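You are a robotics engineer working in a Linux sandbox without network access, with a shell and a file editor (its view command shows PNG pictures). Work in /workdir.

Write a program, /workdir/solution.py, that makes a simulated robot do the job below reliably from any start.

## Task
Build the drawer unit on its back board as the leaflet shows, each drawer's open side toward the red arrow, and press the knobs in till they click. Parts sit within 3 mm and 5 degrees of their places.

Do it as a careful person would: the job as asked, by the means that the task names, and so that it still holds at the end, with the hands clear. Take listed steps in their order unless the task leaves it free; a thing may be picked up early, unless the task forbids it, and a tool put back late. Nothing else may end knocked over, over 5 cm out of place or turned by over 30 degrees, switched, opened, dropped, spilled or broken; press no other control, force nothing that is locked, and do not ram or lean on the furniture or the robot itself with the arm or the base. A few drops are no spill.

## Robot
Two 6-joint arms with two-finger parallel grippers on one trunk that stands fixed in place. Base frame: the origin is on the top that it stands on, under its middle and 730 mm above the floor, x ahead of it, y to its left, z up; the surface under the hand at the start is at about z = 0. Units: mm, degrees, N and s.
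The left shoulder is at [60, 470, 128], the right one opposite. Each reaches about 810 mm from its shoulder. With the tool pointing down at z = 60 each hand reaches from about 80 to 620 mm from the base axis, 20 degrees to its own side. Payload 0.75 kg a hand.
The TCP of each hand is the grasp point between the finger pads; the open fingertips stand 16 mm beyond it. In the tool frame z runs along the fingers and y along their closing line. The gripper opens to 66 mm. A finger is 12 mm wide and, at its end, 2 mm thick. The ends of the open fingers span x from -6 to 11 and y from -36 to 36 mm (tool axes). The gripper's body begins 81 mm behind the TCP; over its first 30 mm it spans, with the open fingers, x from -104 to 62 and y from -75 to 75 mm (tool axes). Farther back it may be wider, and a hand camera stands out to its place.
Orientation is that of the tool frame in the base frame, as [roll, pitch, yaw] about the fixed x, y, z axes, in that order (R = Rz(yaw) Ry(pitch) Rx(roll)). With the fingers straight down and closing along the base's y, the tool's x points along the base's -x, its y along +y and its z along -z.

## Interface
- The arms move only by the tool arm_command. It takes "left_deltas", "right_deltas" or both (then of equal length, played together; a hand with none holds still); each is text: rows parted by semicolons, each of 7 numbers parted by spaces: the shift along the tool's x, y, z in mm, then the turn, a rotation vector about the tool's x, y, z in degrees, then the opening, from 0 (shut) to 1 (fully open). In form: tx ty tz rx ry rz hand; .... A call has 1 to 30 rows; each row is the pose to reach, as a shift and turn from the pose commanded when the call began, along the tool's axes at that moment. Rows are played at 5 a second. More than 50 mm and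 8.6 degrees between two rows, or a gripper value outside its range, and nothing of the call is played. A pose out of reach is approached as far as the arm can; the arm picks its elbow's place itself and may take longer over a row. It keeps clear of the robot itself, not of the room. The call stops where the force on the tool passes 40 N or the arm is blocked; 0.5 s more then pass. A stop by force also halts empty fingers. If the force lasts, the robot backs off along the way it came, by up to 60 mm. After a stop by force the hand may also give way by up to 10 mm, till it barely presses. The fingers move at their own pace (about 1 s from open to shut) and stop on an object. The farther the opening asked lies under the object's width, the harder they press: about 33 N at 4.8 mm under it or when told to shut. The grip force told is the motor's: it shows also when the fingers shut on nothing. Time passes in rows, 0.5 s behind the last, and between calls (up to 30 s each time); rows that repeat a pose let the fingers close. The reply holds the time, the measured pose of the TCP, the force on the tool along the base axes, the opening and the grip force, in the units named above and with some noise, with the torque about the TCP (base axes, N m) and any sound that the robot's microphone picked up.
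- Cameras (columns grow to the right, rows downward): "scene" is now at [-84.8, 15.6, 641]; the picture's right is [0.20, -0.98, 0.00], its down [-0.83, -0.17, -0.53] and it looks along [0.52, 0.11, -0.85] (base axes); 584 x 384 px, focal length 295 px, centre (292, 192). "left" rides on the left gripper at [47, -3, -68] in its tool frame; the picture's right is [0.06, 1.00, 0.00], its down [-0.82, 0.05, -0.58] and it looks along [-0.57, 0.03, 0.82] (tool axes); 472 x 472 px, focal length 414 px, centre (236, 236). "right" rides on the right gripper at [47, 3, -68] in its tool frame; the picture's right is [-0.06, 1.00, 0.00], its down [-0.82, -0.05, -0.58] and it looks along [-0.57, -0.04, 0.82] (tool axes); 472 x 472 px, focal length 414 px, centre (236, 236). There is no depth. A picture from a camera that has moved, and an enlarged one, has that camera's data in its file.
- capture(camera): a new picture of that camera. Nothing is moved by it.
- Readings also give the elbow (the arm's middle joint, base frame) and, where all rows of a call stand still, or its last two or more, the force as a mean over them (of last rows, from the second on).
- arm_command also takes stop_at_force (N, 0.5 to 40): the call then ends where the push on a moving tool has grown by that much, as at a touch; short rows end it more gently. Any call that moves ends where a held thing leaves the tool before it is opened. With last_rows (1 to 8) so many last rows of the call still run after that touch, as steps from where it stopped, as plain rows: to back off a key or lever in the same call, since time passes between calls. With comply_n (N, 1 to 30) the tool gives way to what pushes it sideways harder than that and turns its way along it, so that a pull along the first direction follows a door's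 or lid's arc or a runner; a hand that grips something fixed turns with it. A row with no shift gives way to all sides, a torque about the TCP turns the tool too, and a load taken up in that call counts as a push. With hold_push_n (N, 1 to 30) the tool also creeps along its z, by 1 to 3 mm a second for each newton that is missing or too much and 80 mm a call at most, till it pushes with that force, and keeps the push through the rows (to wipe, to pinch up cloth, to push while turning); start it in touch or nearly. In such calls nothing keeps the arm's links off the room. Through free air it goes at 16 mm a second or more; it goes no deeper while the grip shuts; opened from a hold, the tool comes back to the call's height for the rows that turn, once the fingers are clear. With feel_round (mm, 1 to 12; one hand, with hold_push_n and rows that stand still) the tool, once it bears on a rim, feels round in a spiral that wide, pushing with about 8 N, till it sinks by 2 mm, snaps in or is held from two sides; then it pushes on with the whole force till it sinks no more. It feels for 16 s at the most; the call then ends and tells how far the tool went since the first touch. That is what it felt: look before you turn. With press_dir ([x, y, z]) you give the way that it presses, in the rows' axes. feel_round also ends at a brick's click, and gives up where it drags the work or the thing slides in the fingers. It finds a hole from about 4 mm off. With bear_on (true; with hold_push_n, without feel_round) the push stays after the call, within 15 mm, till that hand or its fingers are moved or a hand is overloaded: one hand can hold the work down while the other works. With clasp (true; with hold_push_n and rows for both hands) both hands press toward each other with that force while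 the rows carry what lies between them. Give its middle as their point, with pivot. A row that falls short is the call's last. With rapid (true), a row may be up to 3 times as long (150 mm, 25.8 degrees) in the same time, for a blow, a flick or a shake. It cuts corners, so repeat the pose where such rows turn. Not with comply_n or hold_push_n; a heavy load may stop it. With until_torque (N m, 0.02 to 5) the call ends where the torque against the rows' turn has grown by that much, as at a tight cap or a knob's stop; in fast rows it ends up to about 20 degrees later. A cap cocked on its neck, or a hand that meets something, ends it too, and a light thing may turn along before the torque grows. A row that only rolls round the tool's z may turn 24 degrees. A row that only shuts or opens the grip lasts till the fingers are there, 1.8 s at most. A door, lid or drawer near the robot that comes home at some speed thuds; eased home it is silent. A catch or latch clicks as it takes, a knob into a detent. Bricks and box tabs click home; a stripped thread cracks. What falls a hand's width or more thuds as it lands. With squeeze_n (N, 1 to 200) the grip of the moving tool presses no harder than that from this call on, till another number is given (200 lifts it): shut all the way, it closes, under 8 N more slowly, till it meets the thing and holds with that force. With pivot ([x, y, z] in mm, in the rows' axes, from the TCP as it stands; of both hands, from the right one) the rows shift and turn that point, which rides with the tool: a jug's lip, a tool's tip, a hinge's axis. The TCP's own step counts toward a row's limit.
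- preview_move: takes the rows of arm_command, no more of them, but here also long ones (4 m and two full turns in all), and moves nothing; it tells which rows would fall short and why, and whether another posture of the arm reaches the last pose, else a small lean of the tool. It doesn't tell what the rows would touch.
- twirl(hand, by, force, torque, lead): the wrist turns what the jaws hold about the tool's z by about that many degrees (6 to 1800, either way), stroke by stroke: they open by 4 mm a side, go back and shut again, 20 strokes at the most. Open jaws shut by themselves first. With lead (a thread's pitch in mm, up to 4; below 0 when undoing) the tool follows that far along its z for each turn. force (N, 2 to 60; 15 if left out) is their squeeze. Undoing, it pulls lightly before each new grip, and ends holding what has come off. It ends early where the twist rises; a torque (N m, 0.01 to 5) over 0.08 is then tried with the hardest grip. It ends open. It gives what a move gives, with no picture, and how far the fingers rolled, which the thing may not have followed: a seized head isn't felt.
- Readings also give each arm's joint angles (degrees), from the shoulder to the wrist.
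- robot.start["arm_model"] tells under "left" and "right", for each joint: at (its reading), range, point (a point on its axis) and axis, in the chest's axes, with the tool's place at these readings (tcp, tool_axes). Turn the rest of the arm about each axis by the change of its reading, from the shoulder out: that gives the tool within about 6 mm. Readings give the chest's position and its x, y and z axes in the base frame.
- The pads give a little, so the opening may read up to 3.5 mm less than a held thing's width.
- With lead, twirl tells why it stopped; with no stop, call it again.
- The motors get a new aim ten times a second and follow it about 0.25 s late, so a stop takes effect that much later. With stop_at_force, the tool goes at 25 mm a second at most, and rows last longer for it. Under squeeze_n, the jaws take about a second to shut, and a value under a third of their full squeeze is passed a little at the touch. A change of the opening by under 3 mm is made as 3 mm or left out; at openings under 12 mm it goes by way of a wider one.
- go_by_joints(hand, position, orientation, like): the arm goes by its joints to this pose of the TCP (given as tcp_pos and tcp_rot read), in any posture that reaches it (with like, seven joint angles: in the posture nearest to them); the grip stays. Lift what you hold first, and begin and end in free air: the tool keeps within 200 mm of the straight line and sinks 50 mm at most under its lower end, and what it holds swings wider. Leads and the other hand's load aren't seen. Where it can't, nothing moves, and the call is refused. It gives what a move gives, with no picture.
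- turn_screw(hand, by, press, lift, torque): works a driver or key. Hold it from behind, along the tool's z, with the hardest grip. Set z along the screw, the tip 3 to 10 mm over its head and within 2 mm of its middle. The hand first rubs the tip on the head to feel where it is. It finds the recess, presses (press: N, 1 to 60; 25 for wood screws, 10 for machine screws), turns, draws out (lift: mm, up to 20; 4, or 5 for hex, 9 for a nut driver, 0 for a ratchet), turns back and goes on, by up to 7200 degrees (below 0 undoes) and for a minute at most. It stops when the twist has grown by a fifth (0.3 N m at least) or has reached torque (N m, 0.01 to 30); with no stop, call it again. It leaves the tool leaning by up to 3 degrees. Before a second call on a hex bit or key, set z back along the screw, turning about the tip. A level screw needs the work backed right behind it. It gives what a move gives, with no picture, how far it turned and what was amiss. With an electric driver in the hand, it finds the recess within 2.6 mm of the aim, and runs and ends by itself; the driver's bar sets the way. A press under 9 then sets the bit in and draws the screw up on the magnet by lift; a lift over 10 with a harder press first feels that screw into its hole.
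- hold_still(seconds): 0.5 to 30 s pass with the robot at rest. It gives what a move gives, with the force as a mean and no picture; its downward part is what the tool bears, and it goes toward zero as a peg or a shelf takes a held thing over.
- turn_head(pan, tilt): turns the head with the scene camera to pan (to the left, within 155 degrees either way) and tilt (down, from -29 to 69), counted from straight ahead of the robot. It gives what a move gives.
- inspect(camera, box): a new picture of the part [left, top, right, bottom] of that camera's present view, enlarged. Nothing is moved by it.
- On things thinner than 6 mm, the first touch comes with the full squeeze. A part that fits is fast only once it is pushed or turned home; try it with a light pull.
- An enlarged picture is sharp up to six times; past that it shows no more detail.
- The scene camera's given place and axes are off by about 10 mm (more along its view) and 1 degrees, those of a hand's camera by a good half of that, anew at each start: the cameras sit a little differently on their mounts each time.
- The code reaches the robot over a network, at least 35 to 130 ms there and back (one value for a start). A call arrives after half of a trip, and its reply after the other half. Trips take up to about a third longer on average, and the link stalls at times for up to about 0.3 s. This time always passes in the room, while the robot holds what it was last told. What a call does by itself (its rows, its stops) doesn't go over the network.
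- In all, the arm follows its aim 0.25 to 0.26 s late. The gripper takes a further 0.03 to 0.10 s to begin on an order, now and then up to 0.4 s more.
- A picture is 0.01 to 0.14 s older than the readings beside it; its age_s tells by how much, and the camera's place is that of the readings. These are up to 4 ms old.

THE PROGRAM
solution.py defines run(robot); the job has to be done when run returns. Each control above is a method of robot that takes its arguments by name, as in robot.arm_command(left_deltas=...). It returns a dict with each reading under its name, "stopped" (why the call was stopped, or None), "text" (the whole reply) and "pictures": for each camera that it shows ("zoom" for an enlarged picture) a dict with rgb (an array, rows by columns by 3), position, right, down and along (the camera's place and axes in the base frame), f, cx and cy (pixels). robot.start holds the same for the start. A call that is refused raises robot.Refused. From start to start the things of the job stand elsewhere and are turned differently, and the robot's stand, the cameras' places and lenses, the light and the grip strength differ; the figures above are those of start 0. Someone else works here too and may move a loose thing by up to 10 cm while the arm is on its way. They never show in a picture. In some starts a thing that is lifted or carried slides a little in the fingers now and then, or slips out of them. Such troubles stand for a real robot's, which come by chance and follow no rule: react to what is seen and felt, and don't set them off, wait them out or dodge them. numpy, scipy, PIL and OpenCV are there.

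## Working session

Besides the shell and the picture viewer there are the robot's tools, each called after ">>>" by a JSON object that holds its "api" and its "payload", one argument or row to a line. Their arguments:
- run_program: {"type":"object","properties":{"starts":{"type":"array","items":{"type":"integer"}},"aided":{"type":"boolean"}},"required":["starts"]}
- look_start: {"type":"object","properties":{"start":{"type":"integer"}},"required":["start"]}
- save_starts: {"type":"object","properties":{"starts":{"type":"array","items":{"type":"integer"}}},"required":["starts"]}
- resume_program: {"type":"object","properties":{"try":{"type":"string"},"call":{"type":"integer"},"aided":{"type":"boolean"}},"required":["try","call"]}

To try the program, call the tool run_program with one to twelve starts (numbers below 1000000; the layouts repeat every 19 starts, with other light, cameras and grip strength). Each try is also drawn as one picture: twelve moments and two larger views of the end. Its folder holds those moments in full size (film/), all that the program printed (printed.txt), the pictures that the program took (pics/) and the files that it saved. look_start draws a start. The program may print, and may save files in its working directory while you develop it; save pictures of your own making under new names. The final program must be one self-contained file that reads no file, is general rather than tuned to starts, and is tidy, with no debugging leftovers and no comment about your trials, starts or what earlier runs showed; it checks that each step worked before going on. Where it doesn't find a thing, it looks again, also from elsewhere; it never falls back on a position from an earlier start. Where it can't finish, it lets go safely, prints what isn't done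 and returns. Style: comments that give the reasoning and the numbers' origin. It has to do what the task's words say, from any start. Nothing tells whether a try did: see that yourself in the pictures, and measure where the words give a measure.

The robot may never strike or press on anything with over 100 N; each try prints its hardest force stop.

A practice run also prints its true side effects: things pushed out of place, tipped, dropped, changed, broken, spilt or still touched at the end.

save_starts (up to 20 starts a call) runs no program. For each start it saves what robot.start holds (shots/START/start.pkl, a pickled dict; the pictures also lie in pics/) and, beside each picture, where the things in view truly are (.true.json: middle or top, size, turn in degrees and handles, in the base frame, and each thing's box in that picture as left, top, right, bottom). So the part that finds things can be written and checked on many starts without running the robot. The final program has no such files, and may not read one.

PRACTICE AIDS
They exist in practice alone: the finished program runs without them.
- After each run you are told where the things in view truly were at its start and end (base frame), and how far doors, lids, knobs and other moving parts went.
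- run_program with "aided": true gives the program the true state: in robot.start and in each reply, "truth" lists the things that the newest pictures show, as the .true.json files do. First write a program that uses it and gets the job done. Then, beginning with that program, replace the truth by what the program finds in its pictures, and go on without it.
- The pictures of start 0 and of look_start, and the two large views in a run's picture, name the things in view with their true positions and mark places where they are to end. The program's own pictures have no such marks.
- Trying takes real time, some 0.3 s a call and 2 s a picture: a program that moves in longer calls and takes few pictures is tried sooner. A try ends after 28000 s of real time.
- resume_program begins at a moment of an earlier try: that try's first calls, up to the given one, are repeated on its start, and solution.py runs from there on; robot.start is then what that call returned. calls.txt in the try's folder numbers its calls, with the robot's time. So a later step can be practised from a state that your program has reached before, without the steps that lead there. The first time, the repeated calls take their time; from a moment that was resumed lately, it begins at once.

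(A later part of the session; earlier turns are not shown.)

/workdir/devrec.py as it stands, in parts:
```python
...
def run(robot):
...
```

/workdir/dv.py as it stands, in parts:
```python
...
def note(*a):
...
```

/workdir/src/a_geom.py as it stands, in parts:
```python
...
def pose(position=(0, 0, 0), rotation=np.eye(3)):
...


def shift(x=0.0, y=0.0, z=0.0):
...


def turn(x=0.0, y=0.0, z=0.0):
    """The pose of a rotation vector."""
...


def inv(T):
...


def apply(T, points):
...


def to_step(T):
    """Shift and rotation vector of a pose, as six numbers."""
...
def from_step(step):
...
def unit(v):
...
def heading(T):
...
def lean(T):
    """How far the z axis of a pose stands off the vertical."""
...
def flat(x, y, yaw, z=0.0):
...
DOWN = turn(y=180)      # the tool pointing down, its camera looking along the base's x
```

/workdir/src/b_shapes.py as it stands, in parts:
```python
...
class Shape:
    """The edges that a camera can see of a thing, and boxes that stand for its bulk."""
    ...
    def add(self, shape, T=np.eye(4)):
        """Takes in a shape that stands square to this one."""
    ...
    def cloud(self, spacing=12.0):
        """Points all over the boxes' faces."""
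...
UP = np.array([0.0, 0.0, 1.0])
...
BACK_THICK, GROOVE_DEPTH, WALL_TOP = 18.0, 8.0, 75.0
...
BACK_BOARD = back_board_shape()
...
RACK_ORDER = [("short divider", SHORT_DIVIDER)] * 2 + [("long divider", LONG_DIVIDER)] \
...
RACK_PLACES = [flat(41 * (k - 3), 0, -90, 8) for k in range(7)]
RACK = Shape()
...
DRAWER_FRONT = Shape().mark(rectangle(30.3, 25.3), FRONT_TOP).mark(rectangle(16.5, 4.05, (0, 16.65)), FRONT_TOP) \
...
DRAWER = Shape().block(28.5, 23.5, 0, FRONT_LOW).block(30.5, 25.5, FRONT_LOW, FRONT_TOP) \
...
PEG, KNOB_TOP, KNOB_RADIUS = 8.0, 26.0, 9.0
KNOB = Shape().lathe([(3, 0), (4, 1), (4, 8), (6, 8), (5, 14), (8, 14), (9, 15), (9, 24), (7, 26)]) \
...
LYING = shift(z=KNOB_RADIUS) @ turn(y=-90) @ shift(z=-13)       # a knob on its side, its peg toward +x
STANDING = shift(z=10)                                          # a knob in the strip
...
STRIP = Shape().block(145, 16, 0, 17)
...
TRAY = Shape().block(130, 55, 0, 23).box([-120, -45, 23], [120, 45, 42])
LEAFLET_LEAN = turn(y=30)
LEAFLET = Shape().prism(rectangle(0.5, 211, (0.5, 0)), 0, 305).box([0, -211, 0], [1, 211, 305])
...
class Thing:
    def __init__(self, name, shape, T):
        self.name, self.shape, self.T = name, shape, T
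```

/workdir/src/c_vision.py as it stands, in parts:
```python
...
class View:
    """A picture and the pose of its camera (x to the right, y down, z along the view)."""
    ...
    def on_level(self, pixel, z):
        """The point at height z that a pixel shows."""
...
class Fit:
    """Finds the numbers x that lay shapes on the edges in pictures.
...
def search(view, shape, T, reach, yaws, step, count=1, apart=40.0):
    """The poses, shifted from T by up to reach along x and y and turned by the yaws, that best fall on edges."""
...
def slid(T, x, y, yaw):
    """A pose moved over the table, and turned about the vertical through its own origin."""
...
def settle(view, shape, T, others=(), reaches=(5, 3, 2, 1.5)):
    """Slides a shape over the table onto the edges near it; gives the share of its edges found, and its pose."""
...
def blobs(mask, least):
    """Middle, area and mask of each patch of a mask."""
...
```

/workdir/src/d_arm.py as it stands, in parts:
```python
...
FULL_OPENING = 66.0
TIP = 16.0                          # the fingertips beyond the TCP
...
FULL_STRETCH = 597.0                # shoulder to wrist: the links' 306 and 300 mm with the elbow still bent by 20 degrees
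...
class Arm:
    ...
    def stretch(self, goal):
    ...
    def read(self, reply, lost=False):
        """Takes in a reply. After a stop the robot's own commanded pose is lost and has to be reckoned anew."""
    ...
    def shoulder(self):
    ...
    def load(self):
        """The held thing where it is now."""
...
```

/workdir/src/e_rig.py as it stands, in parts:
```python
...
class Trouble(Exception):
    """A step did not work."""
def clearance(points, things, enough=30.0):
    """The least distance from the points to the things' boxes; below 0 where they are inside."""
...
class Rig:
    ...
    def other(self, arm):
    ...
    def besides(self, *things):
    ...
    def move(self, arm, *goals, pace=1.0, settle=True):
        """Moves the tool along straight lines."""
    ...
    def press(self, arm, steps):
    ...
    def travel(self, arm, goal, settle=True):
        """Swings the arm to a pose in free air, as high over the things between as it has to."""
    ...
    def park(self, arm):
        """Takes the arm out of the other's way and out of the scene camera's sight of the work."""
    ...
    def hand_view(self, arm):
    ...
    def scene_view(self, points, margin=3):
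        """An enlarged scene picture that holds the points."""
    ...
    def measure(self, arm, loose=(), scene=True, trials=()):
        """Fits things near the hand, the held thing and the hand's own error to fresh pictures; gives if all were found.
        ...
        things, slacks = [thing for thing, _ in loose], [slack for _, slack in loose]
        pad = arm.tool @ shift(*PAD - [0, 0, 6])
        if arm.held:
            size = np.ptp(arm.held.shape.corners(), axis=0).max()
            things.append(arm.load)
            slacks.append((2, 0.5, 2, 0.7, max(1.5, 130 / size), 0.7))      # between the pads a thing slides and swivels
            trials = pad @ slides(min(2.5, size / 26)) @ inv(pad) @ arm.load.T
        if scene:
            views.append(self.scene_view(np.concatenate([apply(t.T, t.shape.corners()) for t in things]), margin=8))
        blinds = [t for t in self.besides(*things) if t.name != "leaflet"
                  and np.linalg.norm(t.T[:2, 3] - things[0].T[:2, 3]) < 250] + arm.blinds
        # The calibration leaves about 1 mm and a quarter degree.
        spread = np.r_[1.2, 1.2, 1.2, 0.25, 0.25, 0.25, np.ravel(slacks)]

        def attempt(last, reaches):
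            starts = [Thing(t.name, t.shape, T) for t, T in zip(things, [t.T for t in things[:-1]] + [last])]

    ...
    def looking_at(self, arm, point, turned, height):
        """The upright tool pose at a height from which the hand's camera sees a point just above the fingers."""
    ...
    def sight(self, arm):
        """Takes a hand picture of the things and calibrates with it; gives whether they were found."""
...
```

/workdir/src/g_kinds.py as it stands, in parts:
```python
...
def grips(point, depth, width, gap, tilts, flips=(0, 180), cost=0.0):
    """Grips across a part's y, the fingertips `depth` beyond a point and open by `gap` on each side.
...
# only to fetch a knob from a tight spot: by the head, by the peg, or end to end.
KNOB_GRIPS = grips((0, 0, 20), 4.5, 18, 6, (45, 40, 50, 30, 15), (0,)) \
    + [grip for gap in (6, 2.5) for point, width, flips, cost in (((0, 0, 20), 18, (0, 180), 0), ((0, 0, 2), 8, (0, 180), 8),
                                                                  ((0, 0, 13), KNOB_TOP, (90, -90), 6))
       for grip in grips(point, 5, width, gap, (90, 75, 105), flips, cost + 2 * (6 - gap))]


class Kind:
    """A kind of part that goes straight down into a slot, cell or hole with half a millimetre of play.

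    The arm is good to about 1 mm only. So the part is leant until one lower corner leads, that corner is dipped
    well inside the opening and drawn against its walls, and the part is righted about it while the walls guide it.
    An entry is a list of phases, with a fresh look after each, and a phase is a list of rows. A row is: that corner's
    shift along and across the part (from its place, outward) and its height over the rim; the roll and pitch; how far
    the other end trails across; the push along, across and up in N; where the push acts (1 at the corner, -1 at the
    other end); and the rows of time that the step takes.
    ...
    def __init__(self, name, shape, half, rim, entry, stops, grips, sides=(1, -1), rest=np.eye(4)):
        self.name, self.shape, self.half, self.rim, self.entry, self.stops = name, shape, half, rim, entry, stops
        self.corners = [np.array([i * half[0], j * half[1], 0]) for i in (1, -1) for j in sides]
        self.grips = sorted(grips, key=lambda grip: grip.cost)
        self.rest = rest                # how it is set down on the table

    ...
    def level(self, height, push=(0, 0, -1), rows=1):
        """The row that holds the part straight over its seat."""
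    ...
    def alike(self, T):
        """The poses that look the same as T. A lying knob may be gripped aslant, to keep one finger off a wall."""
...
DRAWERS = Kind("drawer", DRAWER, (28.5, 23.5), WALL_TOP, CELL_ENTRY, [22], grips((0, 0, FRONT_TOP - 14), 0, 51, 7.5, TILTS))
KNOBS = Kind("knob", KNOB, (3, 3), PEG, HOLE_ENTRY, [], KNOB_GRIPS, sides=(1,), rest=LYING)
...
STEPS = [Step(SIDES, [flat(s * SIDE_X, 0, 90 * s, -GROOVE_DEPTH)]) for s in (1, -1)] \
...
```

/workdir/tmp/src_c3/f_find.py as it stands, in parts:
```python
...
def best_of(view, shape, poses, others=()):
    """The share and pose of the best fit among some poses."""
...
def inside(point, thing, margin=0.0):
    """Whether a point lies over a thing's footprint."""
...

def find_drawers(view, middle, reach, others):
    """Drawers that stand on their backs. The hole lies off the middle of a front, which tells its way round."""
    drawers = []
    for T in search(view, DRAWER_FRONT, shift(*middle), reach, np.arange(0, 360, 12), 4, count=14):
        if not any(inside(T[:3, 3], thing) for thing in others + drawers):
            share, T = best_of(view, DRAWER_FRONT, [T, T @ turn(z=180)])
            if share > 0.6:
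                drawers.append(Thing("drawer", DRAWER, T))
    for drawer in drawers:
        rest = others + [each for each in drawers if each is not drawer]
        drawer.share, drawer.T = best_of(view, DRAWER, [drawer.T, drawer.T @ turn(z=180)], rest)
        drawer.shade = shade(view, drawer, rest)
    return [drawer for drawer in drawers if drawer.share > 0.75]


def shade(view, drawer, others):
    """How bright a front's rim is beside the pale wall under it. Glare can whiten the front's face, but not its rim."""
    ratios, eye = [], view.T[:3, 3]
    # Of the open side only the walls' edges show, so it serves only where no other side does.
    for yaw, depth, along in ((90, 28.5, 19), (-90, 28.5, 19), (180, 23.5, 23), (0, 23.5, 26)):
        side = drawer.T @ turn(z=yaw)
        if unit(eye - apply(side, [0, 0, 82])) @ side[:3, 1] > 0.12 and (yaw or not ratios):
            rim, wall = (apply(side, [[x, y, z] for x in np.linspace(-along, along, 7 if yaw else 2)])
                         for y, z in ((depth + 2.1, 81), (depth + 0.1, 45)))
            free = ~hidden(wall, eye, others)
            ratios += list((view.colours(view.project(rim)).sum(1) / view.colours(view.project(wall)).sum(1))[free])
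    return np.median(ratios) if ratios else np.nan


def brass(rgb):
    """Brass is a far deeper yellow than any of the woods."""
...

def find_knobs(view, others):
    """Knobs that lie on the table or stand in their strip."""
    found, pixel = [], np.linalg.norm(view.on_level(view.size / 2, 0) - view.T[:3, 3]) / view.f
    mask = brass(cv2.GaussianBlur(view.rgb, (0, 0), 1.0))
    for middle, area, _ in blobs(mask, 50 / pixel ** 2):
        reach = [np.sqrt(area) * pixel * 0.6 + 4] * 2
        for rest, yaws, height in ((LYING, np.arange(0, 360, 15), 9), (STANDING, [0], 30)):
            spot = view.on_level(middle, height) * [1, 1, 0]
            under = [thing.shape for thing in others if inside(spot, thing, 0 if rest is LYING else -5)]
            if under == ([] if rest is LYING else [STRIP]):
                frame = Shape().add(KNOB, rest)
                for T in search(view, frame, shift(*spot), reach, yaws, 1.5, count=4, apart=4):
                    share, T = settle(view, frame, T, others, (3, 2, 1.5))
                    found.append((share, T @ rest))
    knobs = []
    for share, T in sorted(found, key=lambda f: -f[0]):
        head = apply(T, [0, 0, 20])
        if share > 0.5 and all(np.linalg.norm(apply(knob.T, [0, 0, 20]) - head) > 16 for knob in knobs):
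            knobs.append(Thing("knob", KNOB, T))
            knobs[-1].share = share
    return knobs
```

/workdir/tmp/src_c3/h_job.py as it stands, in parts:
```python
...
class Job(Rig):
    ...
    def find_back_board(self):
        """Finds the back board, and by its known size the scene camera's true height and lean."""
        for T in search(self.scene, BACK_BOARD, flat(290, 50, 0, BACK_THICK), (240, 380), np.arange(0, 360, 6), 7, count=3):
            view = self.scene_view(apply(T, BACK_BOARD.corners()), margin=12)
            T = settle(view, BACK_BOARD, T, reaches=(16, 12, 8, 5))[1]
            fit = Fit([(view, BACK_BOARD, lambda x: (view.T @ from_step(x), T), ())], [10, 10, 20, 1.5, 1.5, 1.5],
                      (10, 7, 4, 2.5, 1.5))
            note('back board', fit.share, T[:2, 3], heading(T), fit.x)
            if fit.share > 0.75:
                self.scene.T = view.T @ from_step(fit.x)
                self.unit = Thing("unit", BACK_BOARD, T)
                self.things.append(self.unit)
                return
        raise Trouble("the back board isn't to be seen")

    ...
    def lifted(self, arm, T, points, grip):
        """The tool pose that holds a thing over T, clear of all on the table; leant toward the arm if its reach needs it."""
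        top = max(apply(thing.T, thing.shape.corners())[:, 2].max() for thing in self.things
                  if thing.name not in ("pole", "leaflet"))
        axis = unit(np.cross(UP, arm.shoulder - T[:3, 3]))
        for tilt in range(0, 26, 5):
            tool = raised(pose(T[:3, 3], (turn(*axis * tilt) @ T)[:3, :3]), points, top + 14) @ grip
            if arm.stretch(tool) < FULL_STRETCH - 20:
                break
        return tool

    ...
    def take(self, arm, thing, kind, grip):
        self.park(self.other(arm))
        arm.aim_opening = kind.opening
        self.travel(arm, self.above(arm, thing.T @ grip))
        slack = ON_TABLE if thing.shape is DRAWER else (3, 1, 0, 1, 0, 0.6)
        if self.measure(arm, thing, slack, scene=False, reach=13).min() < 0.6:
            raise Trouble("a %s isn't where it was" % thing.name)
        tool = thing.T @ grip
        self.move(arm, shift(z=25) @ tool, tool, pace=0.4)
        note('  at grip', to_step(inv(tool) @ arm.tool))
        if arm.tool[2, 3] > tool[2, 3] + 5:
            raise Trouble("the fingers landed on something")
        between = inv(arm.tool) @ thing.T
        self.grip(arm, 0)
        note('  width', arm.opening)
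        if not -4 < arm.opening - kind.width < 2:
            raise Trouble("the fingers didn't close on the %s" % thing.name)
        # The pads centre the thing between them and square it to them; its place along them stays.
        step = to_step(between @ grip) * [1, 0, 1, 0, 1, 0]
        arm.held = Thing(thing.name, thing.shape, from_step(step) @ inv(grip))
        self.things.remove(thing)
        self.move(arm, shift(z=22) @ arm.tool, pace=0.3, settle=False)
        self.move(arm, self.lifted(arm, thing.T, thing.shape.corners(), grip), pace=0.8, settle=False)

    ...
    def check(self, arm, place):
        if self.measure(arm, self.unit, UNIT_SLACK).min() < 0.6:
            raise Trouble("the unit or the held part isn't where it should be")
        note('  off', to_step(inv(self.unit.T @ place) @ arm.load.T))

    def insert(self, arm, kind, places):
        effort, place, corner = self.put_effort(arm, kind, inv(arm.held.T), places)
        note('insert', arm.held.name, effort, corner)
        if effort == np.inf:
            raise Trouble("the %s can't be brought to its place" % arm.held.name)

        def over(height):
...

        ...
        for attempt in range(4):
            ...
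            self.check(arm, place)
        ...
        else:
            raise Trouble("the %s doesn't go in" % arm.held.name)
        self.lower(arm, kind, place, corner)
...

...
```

```bash
cd /workdir && python3 - <<'EOF'
def sub(path,a,b,count=1):
    s=open(path).read(); assert a in s,(path,a); open(path,'w').write(s.replace(a,b,count))
s=open('src/g_kinds.py').read()
a=s.index('KNOB_GRIPS ='); b=s.index('class Kind')
s=s[:a]+'''KNOB_GRIPS = grips((0, 0, 20), 4.5, 18, 6, (45, 40, 50, 30, 15), (0,))
for gap, cost in ((6, 0), (3, 4)):
    KNOB_GRIPS += grips((0, 0, 20), 5, 18, gap, (90, 75, 105), cost=cost) + grips((0, 0, 2), 5, 8, gap, (90,), cost=cost + 8) \\
        + grips((0, 0, 13), 5, KNOB_TOP, gap, (90,), (90, -90), cost + 6)


'''+s[b:]
open('src/g_kinds.py','w').write(s)
s=open('src/f_find.py').read()
a=s.index('def find_drawers'); b=s.index('def shade')
s=s[:a]+'''def find_drawers(view, middle, reach, others, closer):
    """Drawers that stand on their backs; closer(points) gives a better view. The hole tells a front's way round."""
    drawers = []
    for T in search(view, DRAWER_FRONT, shift(*middle), reach, np.arange(0, 360, 12), 4, count=16):
        share, T = best_of(view, DRAWER_FRONT, [T, T @ turn(z=180)])
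        if share > 0.65 and not any(inside(T[:3, 3], thing) for thing in others + drawers):
            drawers.append(Thing("drawer", DRAWER, T))
            drawers[-1].view = closer(apply(T, DRAWER.corners()))
            share, drawers[-1].T = best_of(drawers[-1].view, DRAWER_FRONT, [T, T @ turn(z=180)])
            note('  front', share, T[:2, 3])
            if share < 0.7:
                drawers.pop()
    for drawer in drawers:
        ratio = shade(drawer.view, drawer, others + [each for each in drawers if each is not drawer])
        note('  shade', float(ratio))
        drawer.colour = "dark" if ratio < 0.62 else "pale" if ratio > 0.74 else None
    return drawers


'''+s[b:]
open('src/f_find.py','w').write(s)
sub('src/b_shapes.py','''        self.name, self.shape, self.T = name, shape, T
''','''        self.name, self.shape, self.T, self.colour = name, shape, T, None

    @property
    def corners(self):
        return apply(self.T, self.shape.corners())
''')
sub('src/e_rig.py','np.concatenate([apply(t.T, t.shape.corners()) for t in things])','np.concatenate([t.corners for t in things])')
EOF
cat > src/h_survey.py <<'EOF'


# ---------------------------------------------------------------- knowing what is where
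def region(x, y, z):
    return np.array([[i, j, k] for i in x for j in y for k in z], float)


class Bench(Rig):
    """Finds the things on the table, and finds them again when they have been moved."""

    def __init__(self, robot):
        super().__init__(robot)
        self.unit, self.done = None, []

    def named(self, name):
        return [thing for thing in self.things if thing.name == name]

    def left_over(self, kind, colour=None):
        """How many parts of a kind are still to go in."""
        return sum(step.kind is kind and colour in (None, step.colour) for step in STEPS[len(self.done):])

    def prepare(self):
        self.robot.turn_head(pan=0, tilt=58)
        for arm in self.arms[::-1]:
            self.park(arm)
        self.scene = View(self.robot.capture(camera="scene")["pictures"]["scene"])
        self.find_back_board()
        self.find_fixtures()
        self.find_drawers()
        strip = self.named("strip")[0].T[:3, 3]
        drawers = np.mean([each.T[:3, 3] for each in self.named("drawer")] + [strip] * 3, axis=0)
        self.learn(self.right, [drawers + [0, 0, 30], strip + [0, -60, 0]])
        self.learn(self.left, [apply(self.unit.T, [0, 12, 0]), self.named("cross board")[0].T[:3, 3] + [40, 0, 50]])

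    def find_back_board(self):
        """Finds the back board, and by its known size the scene camera's true height and lean."""
        for T in search(self.scene, BACK_BOARD, flat(290, 50, 0, BACK_THICK), (240, 380), np.arange(0, 360, 6), 7, count=3):
            view = self.scene_view(apply(T, BACK_BOARD.corners()), margin=12)
            T = settle(view, BACK_BOARD, T, reaches=(16, 12, 8, 5))[1]
            fit = Fit([(view, BACK_BOARD, lambda x: (view.T @ from_step(x), T), ())], [10, 10, 20, 1.5, 1.5, 1.5],
                      (10, 7, 4, 2.5, 1.5))
            note('back board', fit.share, T[:2, 3], heading(T), fit.x)
            if fit.share > 0.75:
                self.scene.T = view.T @ from_step(fit.x)
                self.unit = Thing("unit", BACK_BOARD, T)
                self.things.append(self.unit)
                return
        raise Trouble("the back board isn't to be seen")

    def find_fixtures(self):
        for name, shape, T, reach in (("rack", RACK, shift(330, 330), (150, 270)),
                                      ("leaflet", LEAFLET, shift(520, 50) @ LEAFLET_LEAN, (90, 280)),
                                      ("tray", TRAY, shift(330, -420), (120, 220)),
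                                      ("strip", STRIP, shift(330, -250), (120, 220))):
            poses = search(self.scene, shape, T, reach, np.arange(-9, 9.1, 1.5), 4, count=3, apart=15)
            share, T = best_of(self.scene, shape, poses)
            if share > 0.5 and name != "leaflet":
                share, T = settle(self.scene_view(apply(T, shape.corners()), margin=6), shape, T)
            note(name, share, T[:2, 3], heading(T))
            if share > 0.5 and name == "rack":
                self.things += [Thing(*board, T @ place) for board, place in zip(RACK_ORDER, RACK_PLACES)]
            elif share > 0.5:
                self.things.append(Thing(name, shape, T))

    def look_from(self, arm, point, turned, height):
        """Brings a hand's camera over a point; gives whether there is room and reach for that."""
        tool = self.looking_at(arm, point, turned, height)
        q = arm.reach(tool)
        if q is None or arm.stretch(tool) > FULL_STRETCH - 10 or self.room(arm, q, FULL_OPENING) < 25:
            return False
        self.park(self.other(arm))
        arm.aim_opening = FULL_OPENING
        self.travel(arm, tool)
        return True

    def learn(self, arm, points):
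        """Calibrates an arm: it looks at the first point from three sides, and once at each further one."""
        for point, wanted in zip(points, range(3, 9)):
            for turned in (0, 60, -60, 30, -30, 90, -90):
                if len(arm.sightings) < wanted and self.look_from(arm, point, turned, 200):
                    self.sight(arm)
        if len(arm.sightings) < 2:
            raise Trouble("the %s hand's camera doesn't find the things" % arm.side)

    def find_again(self, thing):
        """Looks for a thing where it was, and up to 12 cm round there; gives whether it was found."""
        others = self.besides(thing)
        share, T = settle(self.scene_view(thing.corners, margin=8), thing.shape, thing.T, others, (10, 7, 4, 2.5, 1.5))
        if share < 0.7:
            view = self.scene_view(thing.corners, margin=60)
            found = best_of(view, thing.shape, search(view, thing.shape, thing.T, (120, 120), np.arange(-60, 61, 4), 4, 3, 12))[1]
            if found is not None:
                view = self.scene_view(apply(found, thing.shape.corners()), margin=8)
                share, T = max((share, T), settle(view, thing.shape, found, others, (8, 5, 3, 1.5)), key=lambda fit: fit[0])
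        note('again', thing.name, share, to_step(inv(thing.T) @ T))
        if share > 0.55:
            thing.T = T
        return share > 0.55

    def find_drawers(self):
        self.things = self.besides(*self.named("drawer"))
        view = self.scene_view(region((-20, 570), (-250, 250), (0, 90)))
        self.things += find_drawers(view, (280, -20), (320, 380), list(self.things), self.scene_view)
        # Where one colour is complete, those whose colour isn't clear have the other.
        for colour, rest in (("dark", "pale"), ("pale", "dark")):
            if sum(each.colour == colour for each in self.named("drawer")) == self.left_over(DRAWERS, colour):
                for each in self.named("drawer"):
                    each.colour = each.colour or rest
        note('drawers', [(d.T[:2, 3].round(), round(heading(d.T)), d.colour) for d in self.named("drawer")])

    def find_knobs(self):
        """The scene camera shows where there is brass; a hand's camera, from near by, how each knob lies."""
        self.things = self.besides(*self.named("knob"))
        for arm in self.arms:
            self.park(arm)
        strip, points = self.named("strip")[0].T, []
        for corners in (apply(strip, region((-150, 190), (-120, 30), (0, 30))), region((40, 560), (-350, 400), (0, 30))):
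            view = self.scene_view(corners)
            least = 60 * (view.f / 750) ** 2        # a quarter of a knob's head
            points += [view.on_level(middle, 15) for middle, _, _ in blobs(brass(cv2.GaussianBlur(view.rgb, (0, 0), 0.7)), least)]
        points += list(apply(strip, [[x, -35, 15] for x in (-110, 0, 110)]))
        note('brass', np.round(points)[:, :2].tolist())
        looked = []
        for point in points:
            if len(self.named("knob")) >= self.left_over(KNOBS):
                break
            if any(inside(point, each, 3) for each in self.things if each.name in ("tray", "unit", "knob")) \
                    or any(np.linalg.norm(point - each) < 25 for each in looked):
                continue
            looked.append(point)
            arm = min(self.arms, key=lambda arm: np.linalg.norm(point - arm.shoulder))
            if any(self.look_from(arm, point, turned, height) for height in (90, 170) for turned in (0, 90, -90)):
                for knob in find_knobs(self.hand_view(arm), self.besides(*self.named("knob")), arm.blinds):
                    if all(np.linalg.norm(apply(knob.T, [0, 0, 20]) - apply(each.T, [0, 0, 20])) > 15 for each in self.named("knob")):
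                        note('  knob', knob.T[:3, 3], knob.T[:3, 2], knob.share)
                        self.things.append(knob)

    def survey(self):
        """Looks at all that may have been moved."""
        for arm in self.arms:
            self.park(arm)
        if not self.find_again(self.unit):
            raise Trouble("the unit isn't to be seen")
        for thing in list(self.things):
            if thing.name.endswith(("board", "divider")) and not self.find_again(thing):
                self.things.remove(thing)
        if self.left_over(DRAWERS):
            self.find_drawers()
        self.things = self.besides(*self.named("knob"))
EOF
git mv 2>/dev/null; rm src/h_job.py
cat > src/i_plan.py <<'EOF'


# ---------------------------------------------------------------- choosing the arm, the grip and the way
Way = namedtuple("Way", "cost arm thing T grip spot", defaults=[None] * 5)      # T: the thing's pose that the grip is for


def cheapest(ways):
    return min(ways, key=lambda way: way[0])


def drawn_back(tool, by=48.0):
    return tool @ shift(z=-by)


class Planner(Bench):
    def effort(self, arm, tools, opening):
        """How awkward the worst of some tool poses is: near full stretch, or near things. Infinite if one is impossible."""
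        if max(arm.stretch(tool) for tool in tools) > FULL_STRETCH - 4:
            return np.inf
        worst = 0.0
        for tool in tools:
            q = arm.reach(tool)
            room = -1 if q is None or abs(q[5]) > 160 or abs(q[4]) < 15 else self.room(arm, q, opening)
            if room < 1:
                return np.inf
            worst = max(worst, 0.4 * max(0, arm.stretch(tool) - 540) + 4 * max(0, 5 - room))
        return worst

    def lifted(self, arm, shape, T, grip):
        """The tool pose that holds a thing over T, clear of all on the table; leant toward the arm if its reach needs it."""
        top = max(thing.corners[:, 2].max() for thing in self.things if thing.name not in ("pole", "leaflet"))
        axis = unit(np.cross(UP, arm.shoulder - T[:3, 3]))
        for tilt in range(0, 26, 5):
            leant = pose(T[:3, 3], (turn(*axis * tilt) @ T)[:3, :3])
            tool = shift(z=max(0.0, top + 26 - apply(leant, shape.corners())[:, 2].min())) @ leant @ grip
            if arm.stretch(tool) < FULL_STRETCH - 20:
                break
        return tool

    def pick_effort(self, arm, kind, T, grip):
        """The effort to take a thing up at T, or to set it down there."""
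        if arm.stretch(T @ grip.T) > FULL_STRETCH:
            return np.inf
        return self.effort(arm, [T @ grip.T, drawn_back(T @ grip.T), self.lifted(arm, kind.shape, T, grip.T)], grip.opening)

    def put_ways(self, arm, step, grip):
        """The effort, place and leading corner of each way to put in a part that is held so."""
        kind, ways = step.kind, [(np.inf, None, None)]
        for place in step.places:
            target = self.unit.T @ place
            last = shift(z=(kind.stops or [0])[-1]) @ target @ grip.T
            end = self.effort(arm, [last, drawn_back(last)], grip.width + 8)
            for corner in kind.corners[:1 if kind is KNOBS else 4] if end < np.inf else ():
                first = kind.step(target, corner, *kind.entry[0][0])[0]
                tools = [first @ grip.T, self.lifted(arm, kind.shape, first, grip.T), shift(z=kind.rim) @ target @ grip.T]
                ways.append((max(end, self.effort(arm, tools, grip.width)), place, corner))
        return sorted(ways, key=lambda way: way[0])

    def best_grip(self, arm, kind, T, onward, limit=np.inf):
        """The cheapest way to take up a part at T, if any costs under the limit; onward(k) is the effort of the rest."""
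        best = Way(limit)
        for k, grip in enumerate(kind.grips):
            rest = None
            for each in kind.alike(T):
                cost = grip.cost + self.pick_effort(arm, kind, each, grip) if grip.cost + (rest or 0) < best.cost else np.inf
                if cost < best.cost:
                    rest = onward(k) if rest is None else rest
                    best = cheapest([best, Way(cost + rest, arm, None, each, grip)])
        return best

    def spots(self, kind, thing):
        """Ways to set a thing down on a free part of the table, those that both arms reach best first."""
        radius = np.ptp(kind.shape.corners(), axis=0)[0] / 2 + 14
        disc = np.array([[r * np.cos(a), r * np.sin(a), 8] for a in np.arange(12) * np.pi / 6 for r in (radius, radius / 2)])
        spots = [np.array([x, y, 0]) for x in range(110, 480, 35) for y in range(-245, 260, 35)]
        spots.sort(key=lambda spot: max(np.linalg.norm(spot - arm.shoulder) for arm in self.arms))
        others = self.besides(thing)
        return [flat(*spot[:2], yaw) @ kind.rest for spot in spots if clearance(spot + disc, others) > 15
                for yaw in range(0, 360, 30)]

    def plan(self, step, things):
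        """The cheapest way to bring one of the things to a step's place. With a spot, it is first set down there."""
        kind = step.kind

        @lru_cache(maxsize=None)
        def put(arm, k):
            return self.put_ways(arm, step, kind.grips[k])[0][0]

        def straight(T, limit):
            best = Way(limit)
            for arm in self.arms:
                best = self.best_grip(arm, kind, T, lambda k: put(arm, k), best.cost) if best.cost > 0 else best
                found = best if best.arm else found if arm is not self.left else best
            return found

        best = Way(np.inf)
        for thing in things:
            best = cheapest([best, straight(thing.T, best.cost)._replace(thing=thing)])
        # Setting a thing down on the way is worth it only where the straight way is very awkward.
        detour = 35
        if kind in (DRAWERS, KNOBS) and best.cost > detour:
            firsts = [self.best_grip(arm, kind, thing.T, lambda k: 0)._replace(thing=thing) for thing in things for arm in self.arms]
            for first in sorted(firsts, key=lambda way: way.cost):
                for count, spot in enumerate(self.spots(kind, first.thing) if detour + first.cost < best.cost else ()):
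                    if best.cost < detour + first.cost + count / 12:        # the longer the search, the less it asks
                        break
                    later = straight(spot, best.cost - detour - first.cost)
                    if later.arm:
                        way = self.best_grip(first.arm, kind, first.thing.T, lambda k: detour + later.cost
                                             + self.pick_effort(first.arm, kind, spot, kind.grips[k]), best.cost)
                        best = cheapest([best, way._replace(thing=first.thing, spot=spot)])
                if best.spot is not None:
                    break
        return best
EOF
python3 - <<'EOF'
def sub(path,a,b,count=1):
    s=open(path).read(); assert a in s,(path,a); open(path,'w').write(s.replace(a,b,count))
sub('/workdir/src/i_plan.py','''                best = self.best_grip(arm, kind, T, lambda k: put(arm, k), best.cost) if best.cost > 0 else best
                found = best if best.arm else found if arm is not self.left else best
            return found
''','''                best = cheapest([best, self.best_grip(arm, kind, T, lambda k: put(arm, k), best.cost)])
            return best
''')
sub('/workdir/src/f_find.py','def find_knobs(view, others):','def find_knobs(view, others, blinds):')
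sub('/workdir/src/f_find.py','settle(view, frame, T, others, (3, 2, 1.5))','settle(view, frame, T, others + blinds, (4, 2.5, 1.5))')
EOF
cat > src/j_job.py <<'EOF'


# ---------------------------------------------------------------- doing the job
UNIT_SLACK = (1.5, 1.5, 0, 0, 0, 0.6)       # the back board lies loose, and creeps a little under the work
IN_PLACE = (1, 1, 4, 2, 2, 1)               # how far a part that has gone in may be from its seat


class Job(Planner):
    def __init__(self, robot):
        super().__init__(robot)
        self.grip_used = None               # how the part in the hand was taken
        self.left_at = None                 # the arm and the place where that part may have been let go
        self.clicked = False

    # ---- taking and letting go
    def take(self, kind, way):
        arm, thing, grip = way.arm, way.thing, way.grip
        thing.T, arm.aim_opening = way.T, grip.opening
        self.park(self.other(arm))
        self.travel(arm, drawn_back(thing.T @ grip.T))
        if not self.measure(arm, [(thing, self.slack(kind, thing))], scene=False, trials=self.nudged(thing.T)):
            raise Trouble("a %s isn't where it was" % thing.name)
        tool = thing.T @ grip.T
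        self.move(arm, drawn_back(tool, 26), tool, pace=0.4)
        note('  at grip', to_step(inv(tool) @ arm.tool))
        if (inv(tool) @ arm.tool)[2, 3] < -5:
            raise Trouble("the fingers landed on something")
        between = inv(arm.tool) @ thing.T
        self.grip(arm, 0)
        note('  width', arm.opening)
        self.grip_used = grip
        if not self.holds(arm):
            raise Trouble("the fingers didn't close on the %s" % thing.name)
        # The pads centre the thing between them and square it to them; its place along them stays.
        step = to_step(between @ grip.T) * [1, 0, 1, 0, 1, 0]
        arm.held = Thing(thing.name, thing.shape, from_step(step) @ inv(grip.T))
        arm.held.colour = thing.colour
        self.things.remove(thing)
        self.move(arm, shift(z=22) @ arm.tool, pace=0.3, settle=False)
        self.move(arm, self.lifted(arm, thing.shape, thing.T, grip.T), pace=0.8)
        if not self.holds(arm) or not self.measure(arm, scene=kind is not KNOBS):
            raise Trouble("the %s isn't in the hand as it should be" % thing.name)

    @staticmethod
    def slack(kind, thing):
        """How far a thing that waits may be from where it was last seen."""
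        if kind is KNOBS:
            return (4, 4, 0, 0, 0, 0) if lean(thing.T) < 45 else (1, 5, 5, 10, 3, 0)
        return (8, 8, 0, 0, 0, 8) if kind is DRAWERS else (3, 1, 0, 1, 0, 0.6)

    @staticmethod
    def nudged(T):
        return [slid(T, x, y, yaw) for x in range(-12, 13, 2) for y in range(-12, 13, 2) for yaw in range(-12, 13, 4)]

    def holds(self, arm):
        return -4 < arm.opening - self.grip_used.width < 2        # the pads give by up to 3.5 mm

    def let_go(self, arm):
        self.grip(arm, min(self.grip_used.width + 9, FULL_OPENING), rows=4)
        arm.held = None
        self.move(arm, drawn_back(arm.tool), pace=0.5)

    def set_down(self, arm, spot):
        thing = Thing(arm.held.name, arm.held.shape, spot)
        thing.colour = arm.held.colour
        self.travel(arm, self.lifted(arm, thing.shape, spot, inv(arm.held.T)), settle=False)
        self.move(arm, shift(z=25) @ spot @ inv(arm.held.T), pace=0.8)
        self.measure(arm, scene=False)
        tool = spot @ inv(arm.held.T)
        self.press(arm, [(shift(z=4) @ tool, [0, 0, 0], spot[:3, 3], 5), (tool, [0, 0, -1.5], spot[:3, 3], 4),
                         (tool, [0, 0, -1.5], spot[:3, 3], 2)])
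        note('  set down', to_step(inv(spot) @ arm.load.T))
        thing.T = shift(*(arm.load.T[:2, 3] - spot[:2, 3])) @ spot
        self.let_go(arm)
        self.things.append(thing)

    def fetch(self, step):
        """Takes up a part for a step, so that it can go in from that grip."""
        kind = step.kind
        for _ in range(3):
            if kind is KNOBS and not self.named("knob"):
                self.find_knobs()
            things = [thing for thing in self.named(kind.name) if thing.colour == step.colour]
            way = self.plan(step, things)
            note('plan', kind.name, step.colour, way.cost, way.arm and (way.arm.side, way.thing.T[:3, 3], round(180 - lean(way.T @ way.grip.T)),
                 way.grip.width, way.spot is not None and way.spot[:3, 3]), 't', self.robot.t, 'call', self.robot.n)
            if not way.arm:
                raise Trouble("no %s is %s" % (kind.name, "within reach" if things else "to be seen"))
            self.take(kind, way)
            if way.spot is None:
                return
            self.set_down(way.arm, way.spot)
        raise Trouble("the %s can't be brought within reach" % kind.name)

    # ---- putting a part in
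    def offset(self, arm, place):
        """The held part's pose as seen from its seat."""
        return inv(self.unit.T @ place) @ arm.load.T

    @staticmethod
    def height(kind, offset):
        """How high a part's highest lower corner is over its seat."""
        return max(apply(offset, [corner, -corner])[:, 2].max() for corner in kind.corners)

    def play(self, arm, kind, place, corner, rows):
        """Takes the held part through some entry rows and looks where it has got to."""
        steps = [kind.step(self.unit.T @ place, corner, *row) for row in rows]
        self.clicked |= "click" in self.press(arm, [(T @ inv(arm.held.T), *rest) for T, *rest in steps])
        note('  played', to_step(self.offset(arm, place)), arm.force)
        self.check(arm)
        note('  off', to_step(self.offset(arm, place)))
        return self.offset(arm, place)

    def check(self, arm):
        if not self.holds(arm) or not self.measure(arm, [(self.unit, UNIT_SLACK)]):
            raise Trouble("the unit or the held part isn't where it should be")

    def insert(self, arm, step):
        kind = step.kind
        for attempt in range(5):
            ways = self.put_ways(arm, step, self.grip_used._replace(T=inv(arm.held.T)))
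            note('insert', kind.name, [round(way[0]) for way in ways if way[0] < np.inf], 't', self.robot.t)
            if ways[0][0] == np.inf:
                raise Trouble("the %s can't be brought to its place" % kind.name)
            _, place, corner = ways[0]

            def first():
                return kind.step(self.unit.T @ place, corner, *kind.entry[0][0])[0]

            if attempt == 0:
                self.travel(arm, self.lifted(arm, kind.shape, first(), inv(arm.held.T)))
                self.check(arm)
            if attempt or np.linalg.norm(arm.load.T[:3, 3] - first()[:3, 3]) > 35:
                self.move(arm, shift(z=9) @ first() @ inv(arm.held.T), pace=0.6)
                self.check(arm)
            self.left_at, self.clicked = (arm, place), False
            self.move(arm, shift(z=4) @ first() @ inv(arm.held.T), pace=0.4, settle=False)
            for phase in kind.entry:
                offset = self.play(arm, kind, place, corner, phase)
            # Shifted along by more than two thirds of a notch's depth, a board's other end may be out of its notch.
            if self.height(kind, offset) < kind.rim - 2.5 and abs(offset[0, 3]) < 2.6 and self.lower(arm, kind, place, corner):
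                self.let_go(arm)
                return
            self.withdraw(arm, kind, place)
        raise Trouble("the %s doesn't go in" % kind.name)

    def lower(self, arm, kind, place, corner):
        """Lowers a part that has entered; gives whether it went all the way. At a ledge it is rocked until it drops."""
        height = self.height(kind, self.offset(arm, place))
        for goal in kind.stops:
            for attempt in range(4):
                if height < goal + 2.5:
                    break
                rows = [kind.level(height, (0, 0, 0), 3)]
                if attempt:
                    rows += [kind.level(height - 3, (x, y, -1.5), 2) for x, y in ((0, 1), (0, -1), (1, 0), (-1, 0), (0, 1), (0, -1))]
                # The last 12 mm go slowly, since that is where a board meets its groove's rim.
                rows += [kind.level(goal + 12, (0, 0, 0), int((height - goal) / 8))] * int(height > goal + 16)
                rows += [kind.level(goal, (0, 0, -1.5 * (goal == 0)), count) for count in (4, 2)]
                height = self.height(kind, self.play(arm, kind, place, corner, rows))
            if height > goal + 2.5 + 2 * bool(goal):
                return False
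        return True

    def withdraw(self, arm, kind, place):
        """Draws the held part straight out of its place."""
        self.move(arm, shift(z=max(0.0, kind.rim - self.offset(arm, place)[2, 3]) + 10) @ arm.tool, pace=0.25, settle=False)

    # ---- seeing that it is home
    def over(self, arm, point):
        """The effort and the tool pose to press on a point: leant a little, so that one known corner of the fingers bears."""
        x, y, _ = point - arm.shoulder
        ways = []
        for tilt in (8, 16, 24, 32, 40):
            for turned in (0, 60, -60):
                tool = flat(*point[:2], np.degrees(np.arctan2(y, x)) + turned, point[2]) @ turn(y=-tilt) @ DOWN @ shift(*-FRONT_TIP)
                ways.append((0.3 * tilt + 0.05 * abs(turned) + self.effort(arm, [shift(z=h) @ tool for h in (5, 40)], 0), tool))
        return cheapest(ways)

    def push(self, arm, point, forces):
        """Presses with the shut fingertips on a point of the unit's frame, harder and harder until something clicks."""
        effort, tool = self.over(arm, apply(self.unit.T, point))
        if effort == np.inf:
            raise Trouble("the %s hand can't press there" % arm.side)
        tool = inv(self.unit.T) @ tool
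        arm.aim_opening = 0
        self.travel(arm, shift(z=25) @ self.unit.T @ tool)
        if not self.measure(arm, [(self.unit, UNIT_SLACK)]):
            raise Trouble("the unit isn't where it should be")
        tool, point = self.unit.T @ tool, apply(self.unit.T, point)
        self.press(arm, [(shift(z=4) @ tool, [0, 0, 0], point, 5), (tool, [0, 0, -2], point, 4)])
        for force in forces:
            told = self.press(arm, [(tool, [0, 0, -force], point, rows) for rows in (4, 2)])
            note('  pressed', force, to_step(inv(self.unit.T) @ arm.tool @ inv(tool) @ self.unit.T)[:0], arm.tool[:3, 3] - tool[:3, 3], arm.force, "click" in told)
            if "click" in told:
                self.clicked = True
                break
        self.press(arm, [(tool, [0, 0, 0], point, 4)])
        self.move(arm, shift(z=40) @ tool, pace=0.5)

    def seat(self, step):
        """Looks at the part that was let go in its place, and presses it home if it isn't."""
        kind, (arm, place) = step.kind, self.left_at
        top = kind.shape.corners()[:, 2].max() + (kind is KNOBS)
        for attempt in range(4):
            part = Thing(kind.name, kind.shape, self.unit.T @ place)
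            if np.linalg.norm(arm.tool[:3, 3] - apply(part.T, [0, 0, top])) > 110:
                self.park(self.other(arm))
                self.travel(arm, shift(z=50) @ self.over(arm, apply(part.T, [0, 0, top]))[1])
            trials = [shift(z=z) @ part.T for z in np.arange(0, kind.rim, 1.5)]
            found = self.measure(arm, [(self.unit, UNIT_SLACK), (part, IN_PLACE)], trials=trials)
            offset = inv(self.unit.T @ place) @ part.T
            note('  seat', found, to_step(offset), self.clicked)
            if not found or np.linalg.norm(offset[:2, 3]) > 3:
                self.left_at = None
                raise Trouble("the %s isn't in its place" % kind.name)
            if self.height(kind, offset) < 2.5 and (kind is not KNOBS or self.clicked):
                self.unit.shape = Shape().add(self.unit.shape).add(kind.shape, place)
                self.left_at = None
                return
            self.push(arm, apply(place, [0, 0, top + max(0, offset[2, 3])]), (10, 16, 22, 28, 33) if kind is KNOBS else (3, 6))
        raise Trouble("the %s doesn't go home" % kind.name)

    # ---- the whole
    def holder(self):
        return next((arm for arm in self.arms if arm.held), None)

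    def recover(self):
        """After a trouble: frees the hands, takes them out of the way and looks at everything afresh."""
        for arm in self.arms:
            if arm.held and not self.holds(arm):
                arm.held = None
            if arm.held:
                self.left_at = None
                if arm.load.corners[:, 2].min() < 130 and arm.tool[2, 3] < 200:
                    self.move(arm, self.lifted(arm, arm.held.shape, arm.load.T, inv(arm.held.T)), pace=0.3)
            elif arm.tool[2, 3] < 150:
                self.grip(arm, min(arm.opening + 9, FULL_OPENING), rows=4)
                self.move(arm, drawn_back(arm.tool), pace=0.4)
        self.survey()

    def do(self, step):
        for attempt in range(6):
            try:
                if attempt:
                    self.recover()
                if not self.left_at:
                    if not self.holder():
                        self.fetch(step)
                    self.insert(self.holder(), step)
                self.seat(step)
                self.done.append(step)
                return
            except Trouble as trouble:
                note('TROUBLE', trouble, 't', self.robot.t, 'call', self.robot.n)
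                print("Trying again, as %s." % trouble)
        raise Trouble("a %s could not be put in" % step.kind.name)
EOF
python3 - <<'EOF'
def sub(path,a,b,count=1):
    s=open(path).read(); assert a in s,(path,a); open(path,'w').write(s.replace(a,b,count))
sub('/workdir/src/d_arm.py','WRIST = ','FRONT_TIP = np.array([9.0, 0.0, TIP])     # their corner on the camera\'s side\nWRIST = ')
sub('/workdir/src/j_job.py',"to_step(inv(self.unit.T) @ arm.tool @ inv(tool) @ self.unit.T)[:0], ","")
EOF
cat > tw.py <<'EOF'
from dv import *
L=pickle.load(open('tmp/layouts.pkl','rb'))
class R: pass
def world(n):
    r=R(); r.start=pickle.load(open(f'shots/{n}/start.pkl','rb')); r.t=0; j=Job(r); th=L[n]
    b=[t for t in th if 'back' in t['name']][0]; j.unit=Thing('unit',BACK_BOARD,flat(*b['centre'][:2],b['yaw'],18)@shift(y=-12.5)); j.things.append(j.unit)
    ry=[t for t in th if 'divider' in t['name'] or 'side' in t['name']][0]['centre'][1]
    j.things+=[Thing(a,s,shift(330,ry)@T) for (a,s),T in zip(RACK_ORDER,RACK_PLACES)]
    for t in th:
        if 'drawer' in t['name']: d=Thing('drawer',DRAWER,flat(*t['centre'][:2],t['yaw'])); d.colour='dark' if 'dark' in t['name'] else 'pale'; j.things.append(d)
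    j.things+=[Thing('strip',STRIP,shift(335,ry-600)),Thing('tray',TRAY,shift(330,ry-760)),Thing('leaflet',LEAFLET,shift(490,b['centre'][1]+20)@LEAFLET_LEAN)]
    rng=np.random.default_rng(n)
    for k in range(6):
        if k in (0,4): T=shift(210+50*k,ry-600)@STANDING
        else:
            for _ in range(200):
                T=flat(210+50*k+rng.uniform(-10,10),ry-600-rng.uniform(25,95),rng.uniform(0,360))@LYING
                if clearance(apply(T,KNOB.cloud(3)),j.things)>2: break
        j.things.append(Thing('knob',KNOB,T))
    for a in j.arms: a.q=a.reach(shift(300,a.shoulder[1],260)@DOWN)
    return j
if __name__=='__main__':
  for n in eval(sys.argv[1]):
    j=world(n); t=time.time(); out=[]
    for step in STEPS:
        kind=step.kind; s=''
        for _ in range(3):
            way=j.plan(step,[th for th in j.named(kind.name) if th.colour==step.colour])
            if not way.arm: s+='NONE'; break
            s+='%s%.0f/%d'%(way.arm.side[0],way.cost,round(180-lean(way.T@way.grip.T)))
            if way.spot is None: j.things.remove(way.thing); break
            way.thing.T=way.spot; s+='>'
        if kind is KNOBS: s+='p%.0f'%j.over(way.arm or j.left,apply(j.unit.T@step.places[0],[0,0,28]))[0]
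        out.append(s); j.unit.shape=Shape().add(j.unit.shape).add(kind.shape,step.places[0])
    print(n,' '.join(out),'%.1fs'%(time.time()-t),flush=True)
EOF
(timeout 550 python3 tw.py "[0,2,12,15]" & timeout 550 python3 tw.py "[1,7,14,16]"; wait)
```

```text
0 l4/0 l0/0 l4/0 l0/0 l0/0 l0/0 l0/0 l12/10 l8/10 l19/30 l13/10 l27/30 l32/40 r11/40p22 r13/45p21 r12/45p23 r18/15p12 r20/40p11 r26/25p12 19.7s
2 l5/0 l0/0 l4/0 l0/0 l0/0 l0/0 l0/0 l21/30 l15/10 r8/20 l15/20 r13/30 r8/20 r18/40p25 r8/45p12 r10/30p7 r43/0>r8/45p18 r43/0>r8/45p10 r19/15p5 125.8s
1 l4/0 l0/0 l4/0 l0/0 l0/0 l0/0 l0/0 l12/30 l10/20 l15/30 l17/20 r51/20>l8/20 l39/40 r9/15p17 r12/40p12 r10/30p10 r43/0>l8/45p2 r49/0>l8/45p2 r51/0>l8/45p2 202.9s
7 l4/0 l0/0 l4/0 l0/0 l0/0 l0/0 l0/0 l15/20 l0/0 r14/30 l22/30 l15/20 r27/20 l18/45p2 r12/45p22 r9/15p10 r24/15pinf r9/15p15 r26/25p10 15.1s
12 l4/0 l0/0 l4/0 l0/0 l0/0 l0/0 l0/0 l4/10 l0/0 l8/10 l16/10 l23/30 l16/30 r9/15pinf r9/15pinf l12/40p2 l19/45p2 r46/0>l8/45p2 r54/20>l8/45p2 96.3s
14 l4/0 l0/0 l4/0 l5/0 l0/0 l0/0 l0/0 l20/20 l17/20 l28/40 r18/10 NONE NONE r10/30p6 r10/30p7 r43/0>r8/45p10 r9/15p2 r26/25p2 r49/0>r8/45p5 96.7s
15 l43/20 l0/0 l12/10 l3/0 l4/10 l9/10 l0/0 r12/30 l8/20 r0/0 r19/20 r6/10 r10/0 r10/30p10 r10/30p5 r9/15p2 r19/40p10 r43/0>r8/45p5 r51/0>r8/45p2 115.8s
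16 l42/20 l0/0 l10/10 l4/0 l2/0 l7/0 l0/0 r19/40 r12/30 r7/10 r18/30 r8/20 r8/20 r12/40p12 r10/30p10 r26/25p5 r30/15p12 r49/20>r8/45p7 r51/0>r8/45p2 83.0s
```

```bash
cd /workdir && python3 - <<'EOF'
def sub(path,a,b,count=1):
    s=open(path).read(); assert a in s,(path,a); open(path,'w').write(s.replace(a,b,count))
sub('src/i_plan.py','''            rest = None
            for each in kind.alike(T):
                cost = grip.cost + self.pick_effort(arm, kind, each, grip) if grip.cost + (rest or 0) < best.cost else np.inf
                if cost < best.cost:
                    rest = onward(k) if rest is None else rest
                    best = cheapest([best, Way(cost + rest, arm, None, each, grip)])
''','''            poses = [each for each in kind.alike(T) if arm.stretch(each @ grip.T) < FULL_STRETCH] if grip.cost < best.cost else []
            cost = grip.cost + onward(k) if poses else np.inf
            for each in poses:
                if cost < best.cost:
                    best = cheapest([best, Way(cost + self.pick_effort(arm, kind, each, grip), arm, None, each, grip)])
''')
sub('src/i_plan.py','''        if arm.stretch(T @ grip.T) > FULL_STRETCH:
            return np.inf
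        return self.effort(arm, [T @ grip.T, drawn_back(T @ grip.T), self.lifted(arm, kind.shape, T, grip.T)], grip.opening)
''','''        effort = self.effort(arm, [T @ grip.T, drawn_back(T @ grip.T)], grip.opening)
        return effort if effort == np.inf else max(effort, self.effort(arm, [self.lifted(arm, kind.shape, T, grip.T)], grip.width))
''')
sub('src/b_shapes.py','''    def corners(self):
        return np.array([[box''','''    @lru_cache(maxsize=None)
    def corners(self):
        return np.array([[box''')
EOF
cat > t.py <<'EOF'
from tw import *
import cProfile,pstats
j=world(14); print(j.unit.T[:3,3],heading(j.unit.T))
for step in STEPS[:11]: j.unit.shape=Shape().add(j.unit.shape).add(step.kind.shape,step.places[0])
j.things=[t for t in j.things if not t.name.endswith(('board','divider'))]
print([(t.T[:2,3],t.colour) for t in j.named('drawer')])
for step in STEPS[11:13]:
  print((j.unit.T@step.places[0])[:3,3])
  for arm in j.arms: print([round(j.put_ways(arm,step,g)[0][0],0) for g in DRAWERS.grips])
j=world(1)
for step in STEPS[:13]: j.unit.shape=Shape().add(j.unit.shape).add(step.kind.shape,step.places[0])
j.things=[t for t in j.things if not t.name.endswith(('board','divider','drawer'))]
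cProfile.run('w=j.plan(STEPS[-1],j.named("knob")[1:3])','tmp/prof'); print(w.cost,w.spot)
pstats.Stats('tmp/prof').sort_stats('cumtime').print_stats(16)
EOF
python3 t.py | cut -c1-150
```

```text
[186.65  42.52  18.  ] 3.0000000000000004
[(array([ 215., -117.]), 'pale'), (array([ 211., -207.]), 'dark'), (array([ 307., -183.]), 'pale'), (array([ 293., -100.]), 'dark'), (array([383., -40
[188.07  15.55  18.  ]
[0.0, 0.0, np.float64(2.0), np.float64(1.0), 0.0, 0.0, np.float64(5.0), np.float64(4.0), 0.0, 0.0, np.float64(8.0), np.float64(8.0), np.float64(1.0), 
[np.float64(10.0), np.float64(9.0), np.float64(14.0), np.float64(13.0), np.float64(6.0), np.float64(5.0), np.float64(19.0), np.float64(18.0), np.float
[251.98  18.9   18.  ]
[np.float64(6.0), np.float64(4.0), np.float64(10.0), np.float64(9.0), np.float64(1.0), 0.0, np.float64(15.0), np.float64(14.0), 0.0, 0.0, np.float64(2
[np.float64(18.0), np.float64(17.0), inf, inf, np.float64(13.0), np.float64(11.0), inf, inf, np.float64(7.0), np.float64(5.0), inf, inf, np.float64(1.
42.80735789172752 [[  0.   0.  -1. 263.]
 [  0.   1.   0. -35.]
 [  1.   0.   0.   9.]
 [  0.   0.   0.   1.]]
Sat Dec 26 16:42:58 2026    tmp/prof

         3918669 function calls in 5.497 seconds

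   Ordered by: cumulative time
   List reduced from 155 to 16 due to restriction <16>

   ncalls  tottime  percall  cumtime  percall filename:lineno(function)
        1    0.000    0.000    5.497    5.497 {built-in method builtins.exec}
        1    0.000    0.000    5.497    5.497 <string>:1(<module>)
        1    0.001    0.001    5.497    5.497 /workdir/src/i_plan.py:79(plan)
      204    0.018    0.000    5.441    0.027 /workdir/src/i_plan.py:58(best_grip)
     1397    0.007    0.000    5.139    0.004 /workdir/src/i_plan.py:16(effort)
       96    0.000    0.000    4.041    0.042 /workdir/src/i_plan.py:87(straight)
     1311    0.012    0.000    2.936    0.002 /workdir/src/e_rig.py:72(room)
      586    0.003    0.000    2.824    0.005 /workdir/src/i_plan.py:40(pick_effort)
     2599    0.001    0.000    2.371    0.001 /workdir/src/i_plan.py:90(<lambda>)
       50    0.000    0.000    2.370    0.047 /workdir/src/i_plan.py:83(put)
       50    0.004    0.000    2.370    0.047 /workdir/src/i_plan.py:45(put_ways)
     1476    0.724    0.000    2.358    0.002 /workdir/src/e_rig.py:8(clearance)
     1518    0.023    0.000    2.155    0.001 /workdir/src/d_arm.py:97(reach)
     3032    0.089    0.000    1.966    0.001 /workdir/src/d_arm.py:81(solve)
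    11579    0.093    0.000    1.673    0.000 /workdir/src/d_arm.py:75(toward)
      200    0.000    0.000    1.251    0.006 /workdir/src/i_plan.py:106(<lambda>)
```

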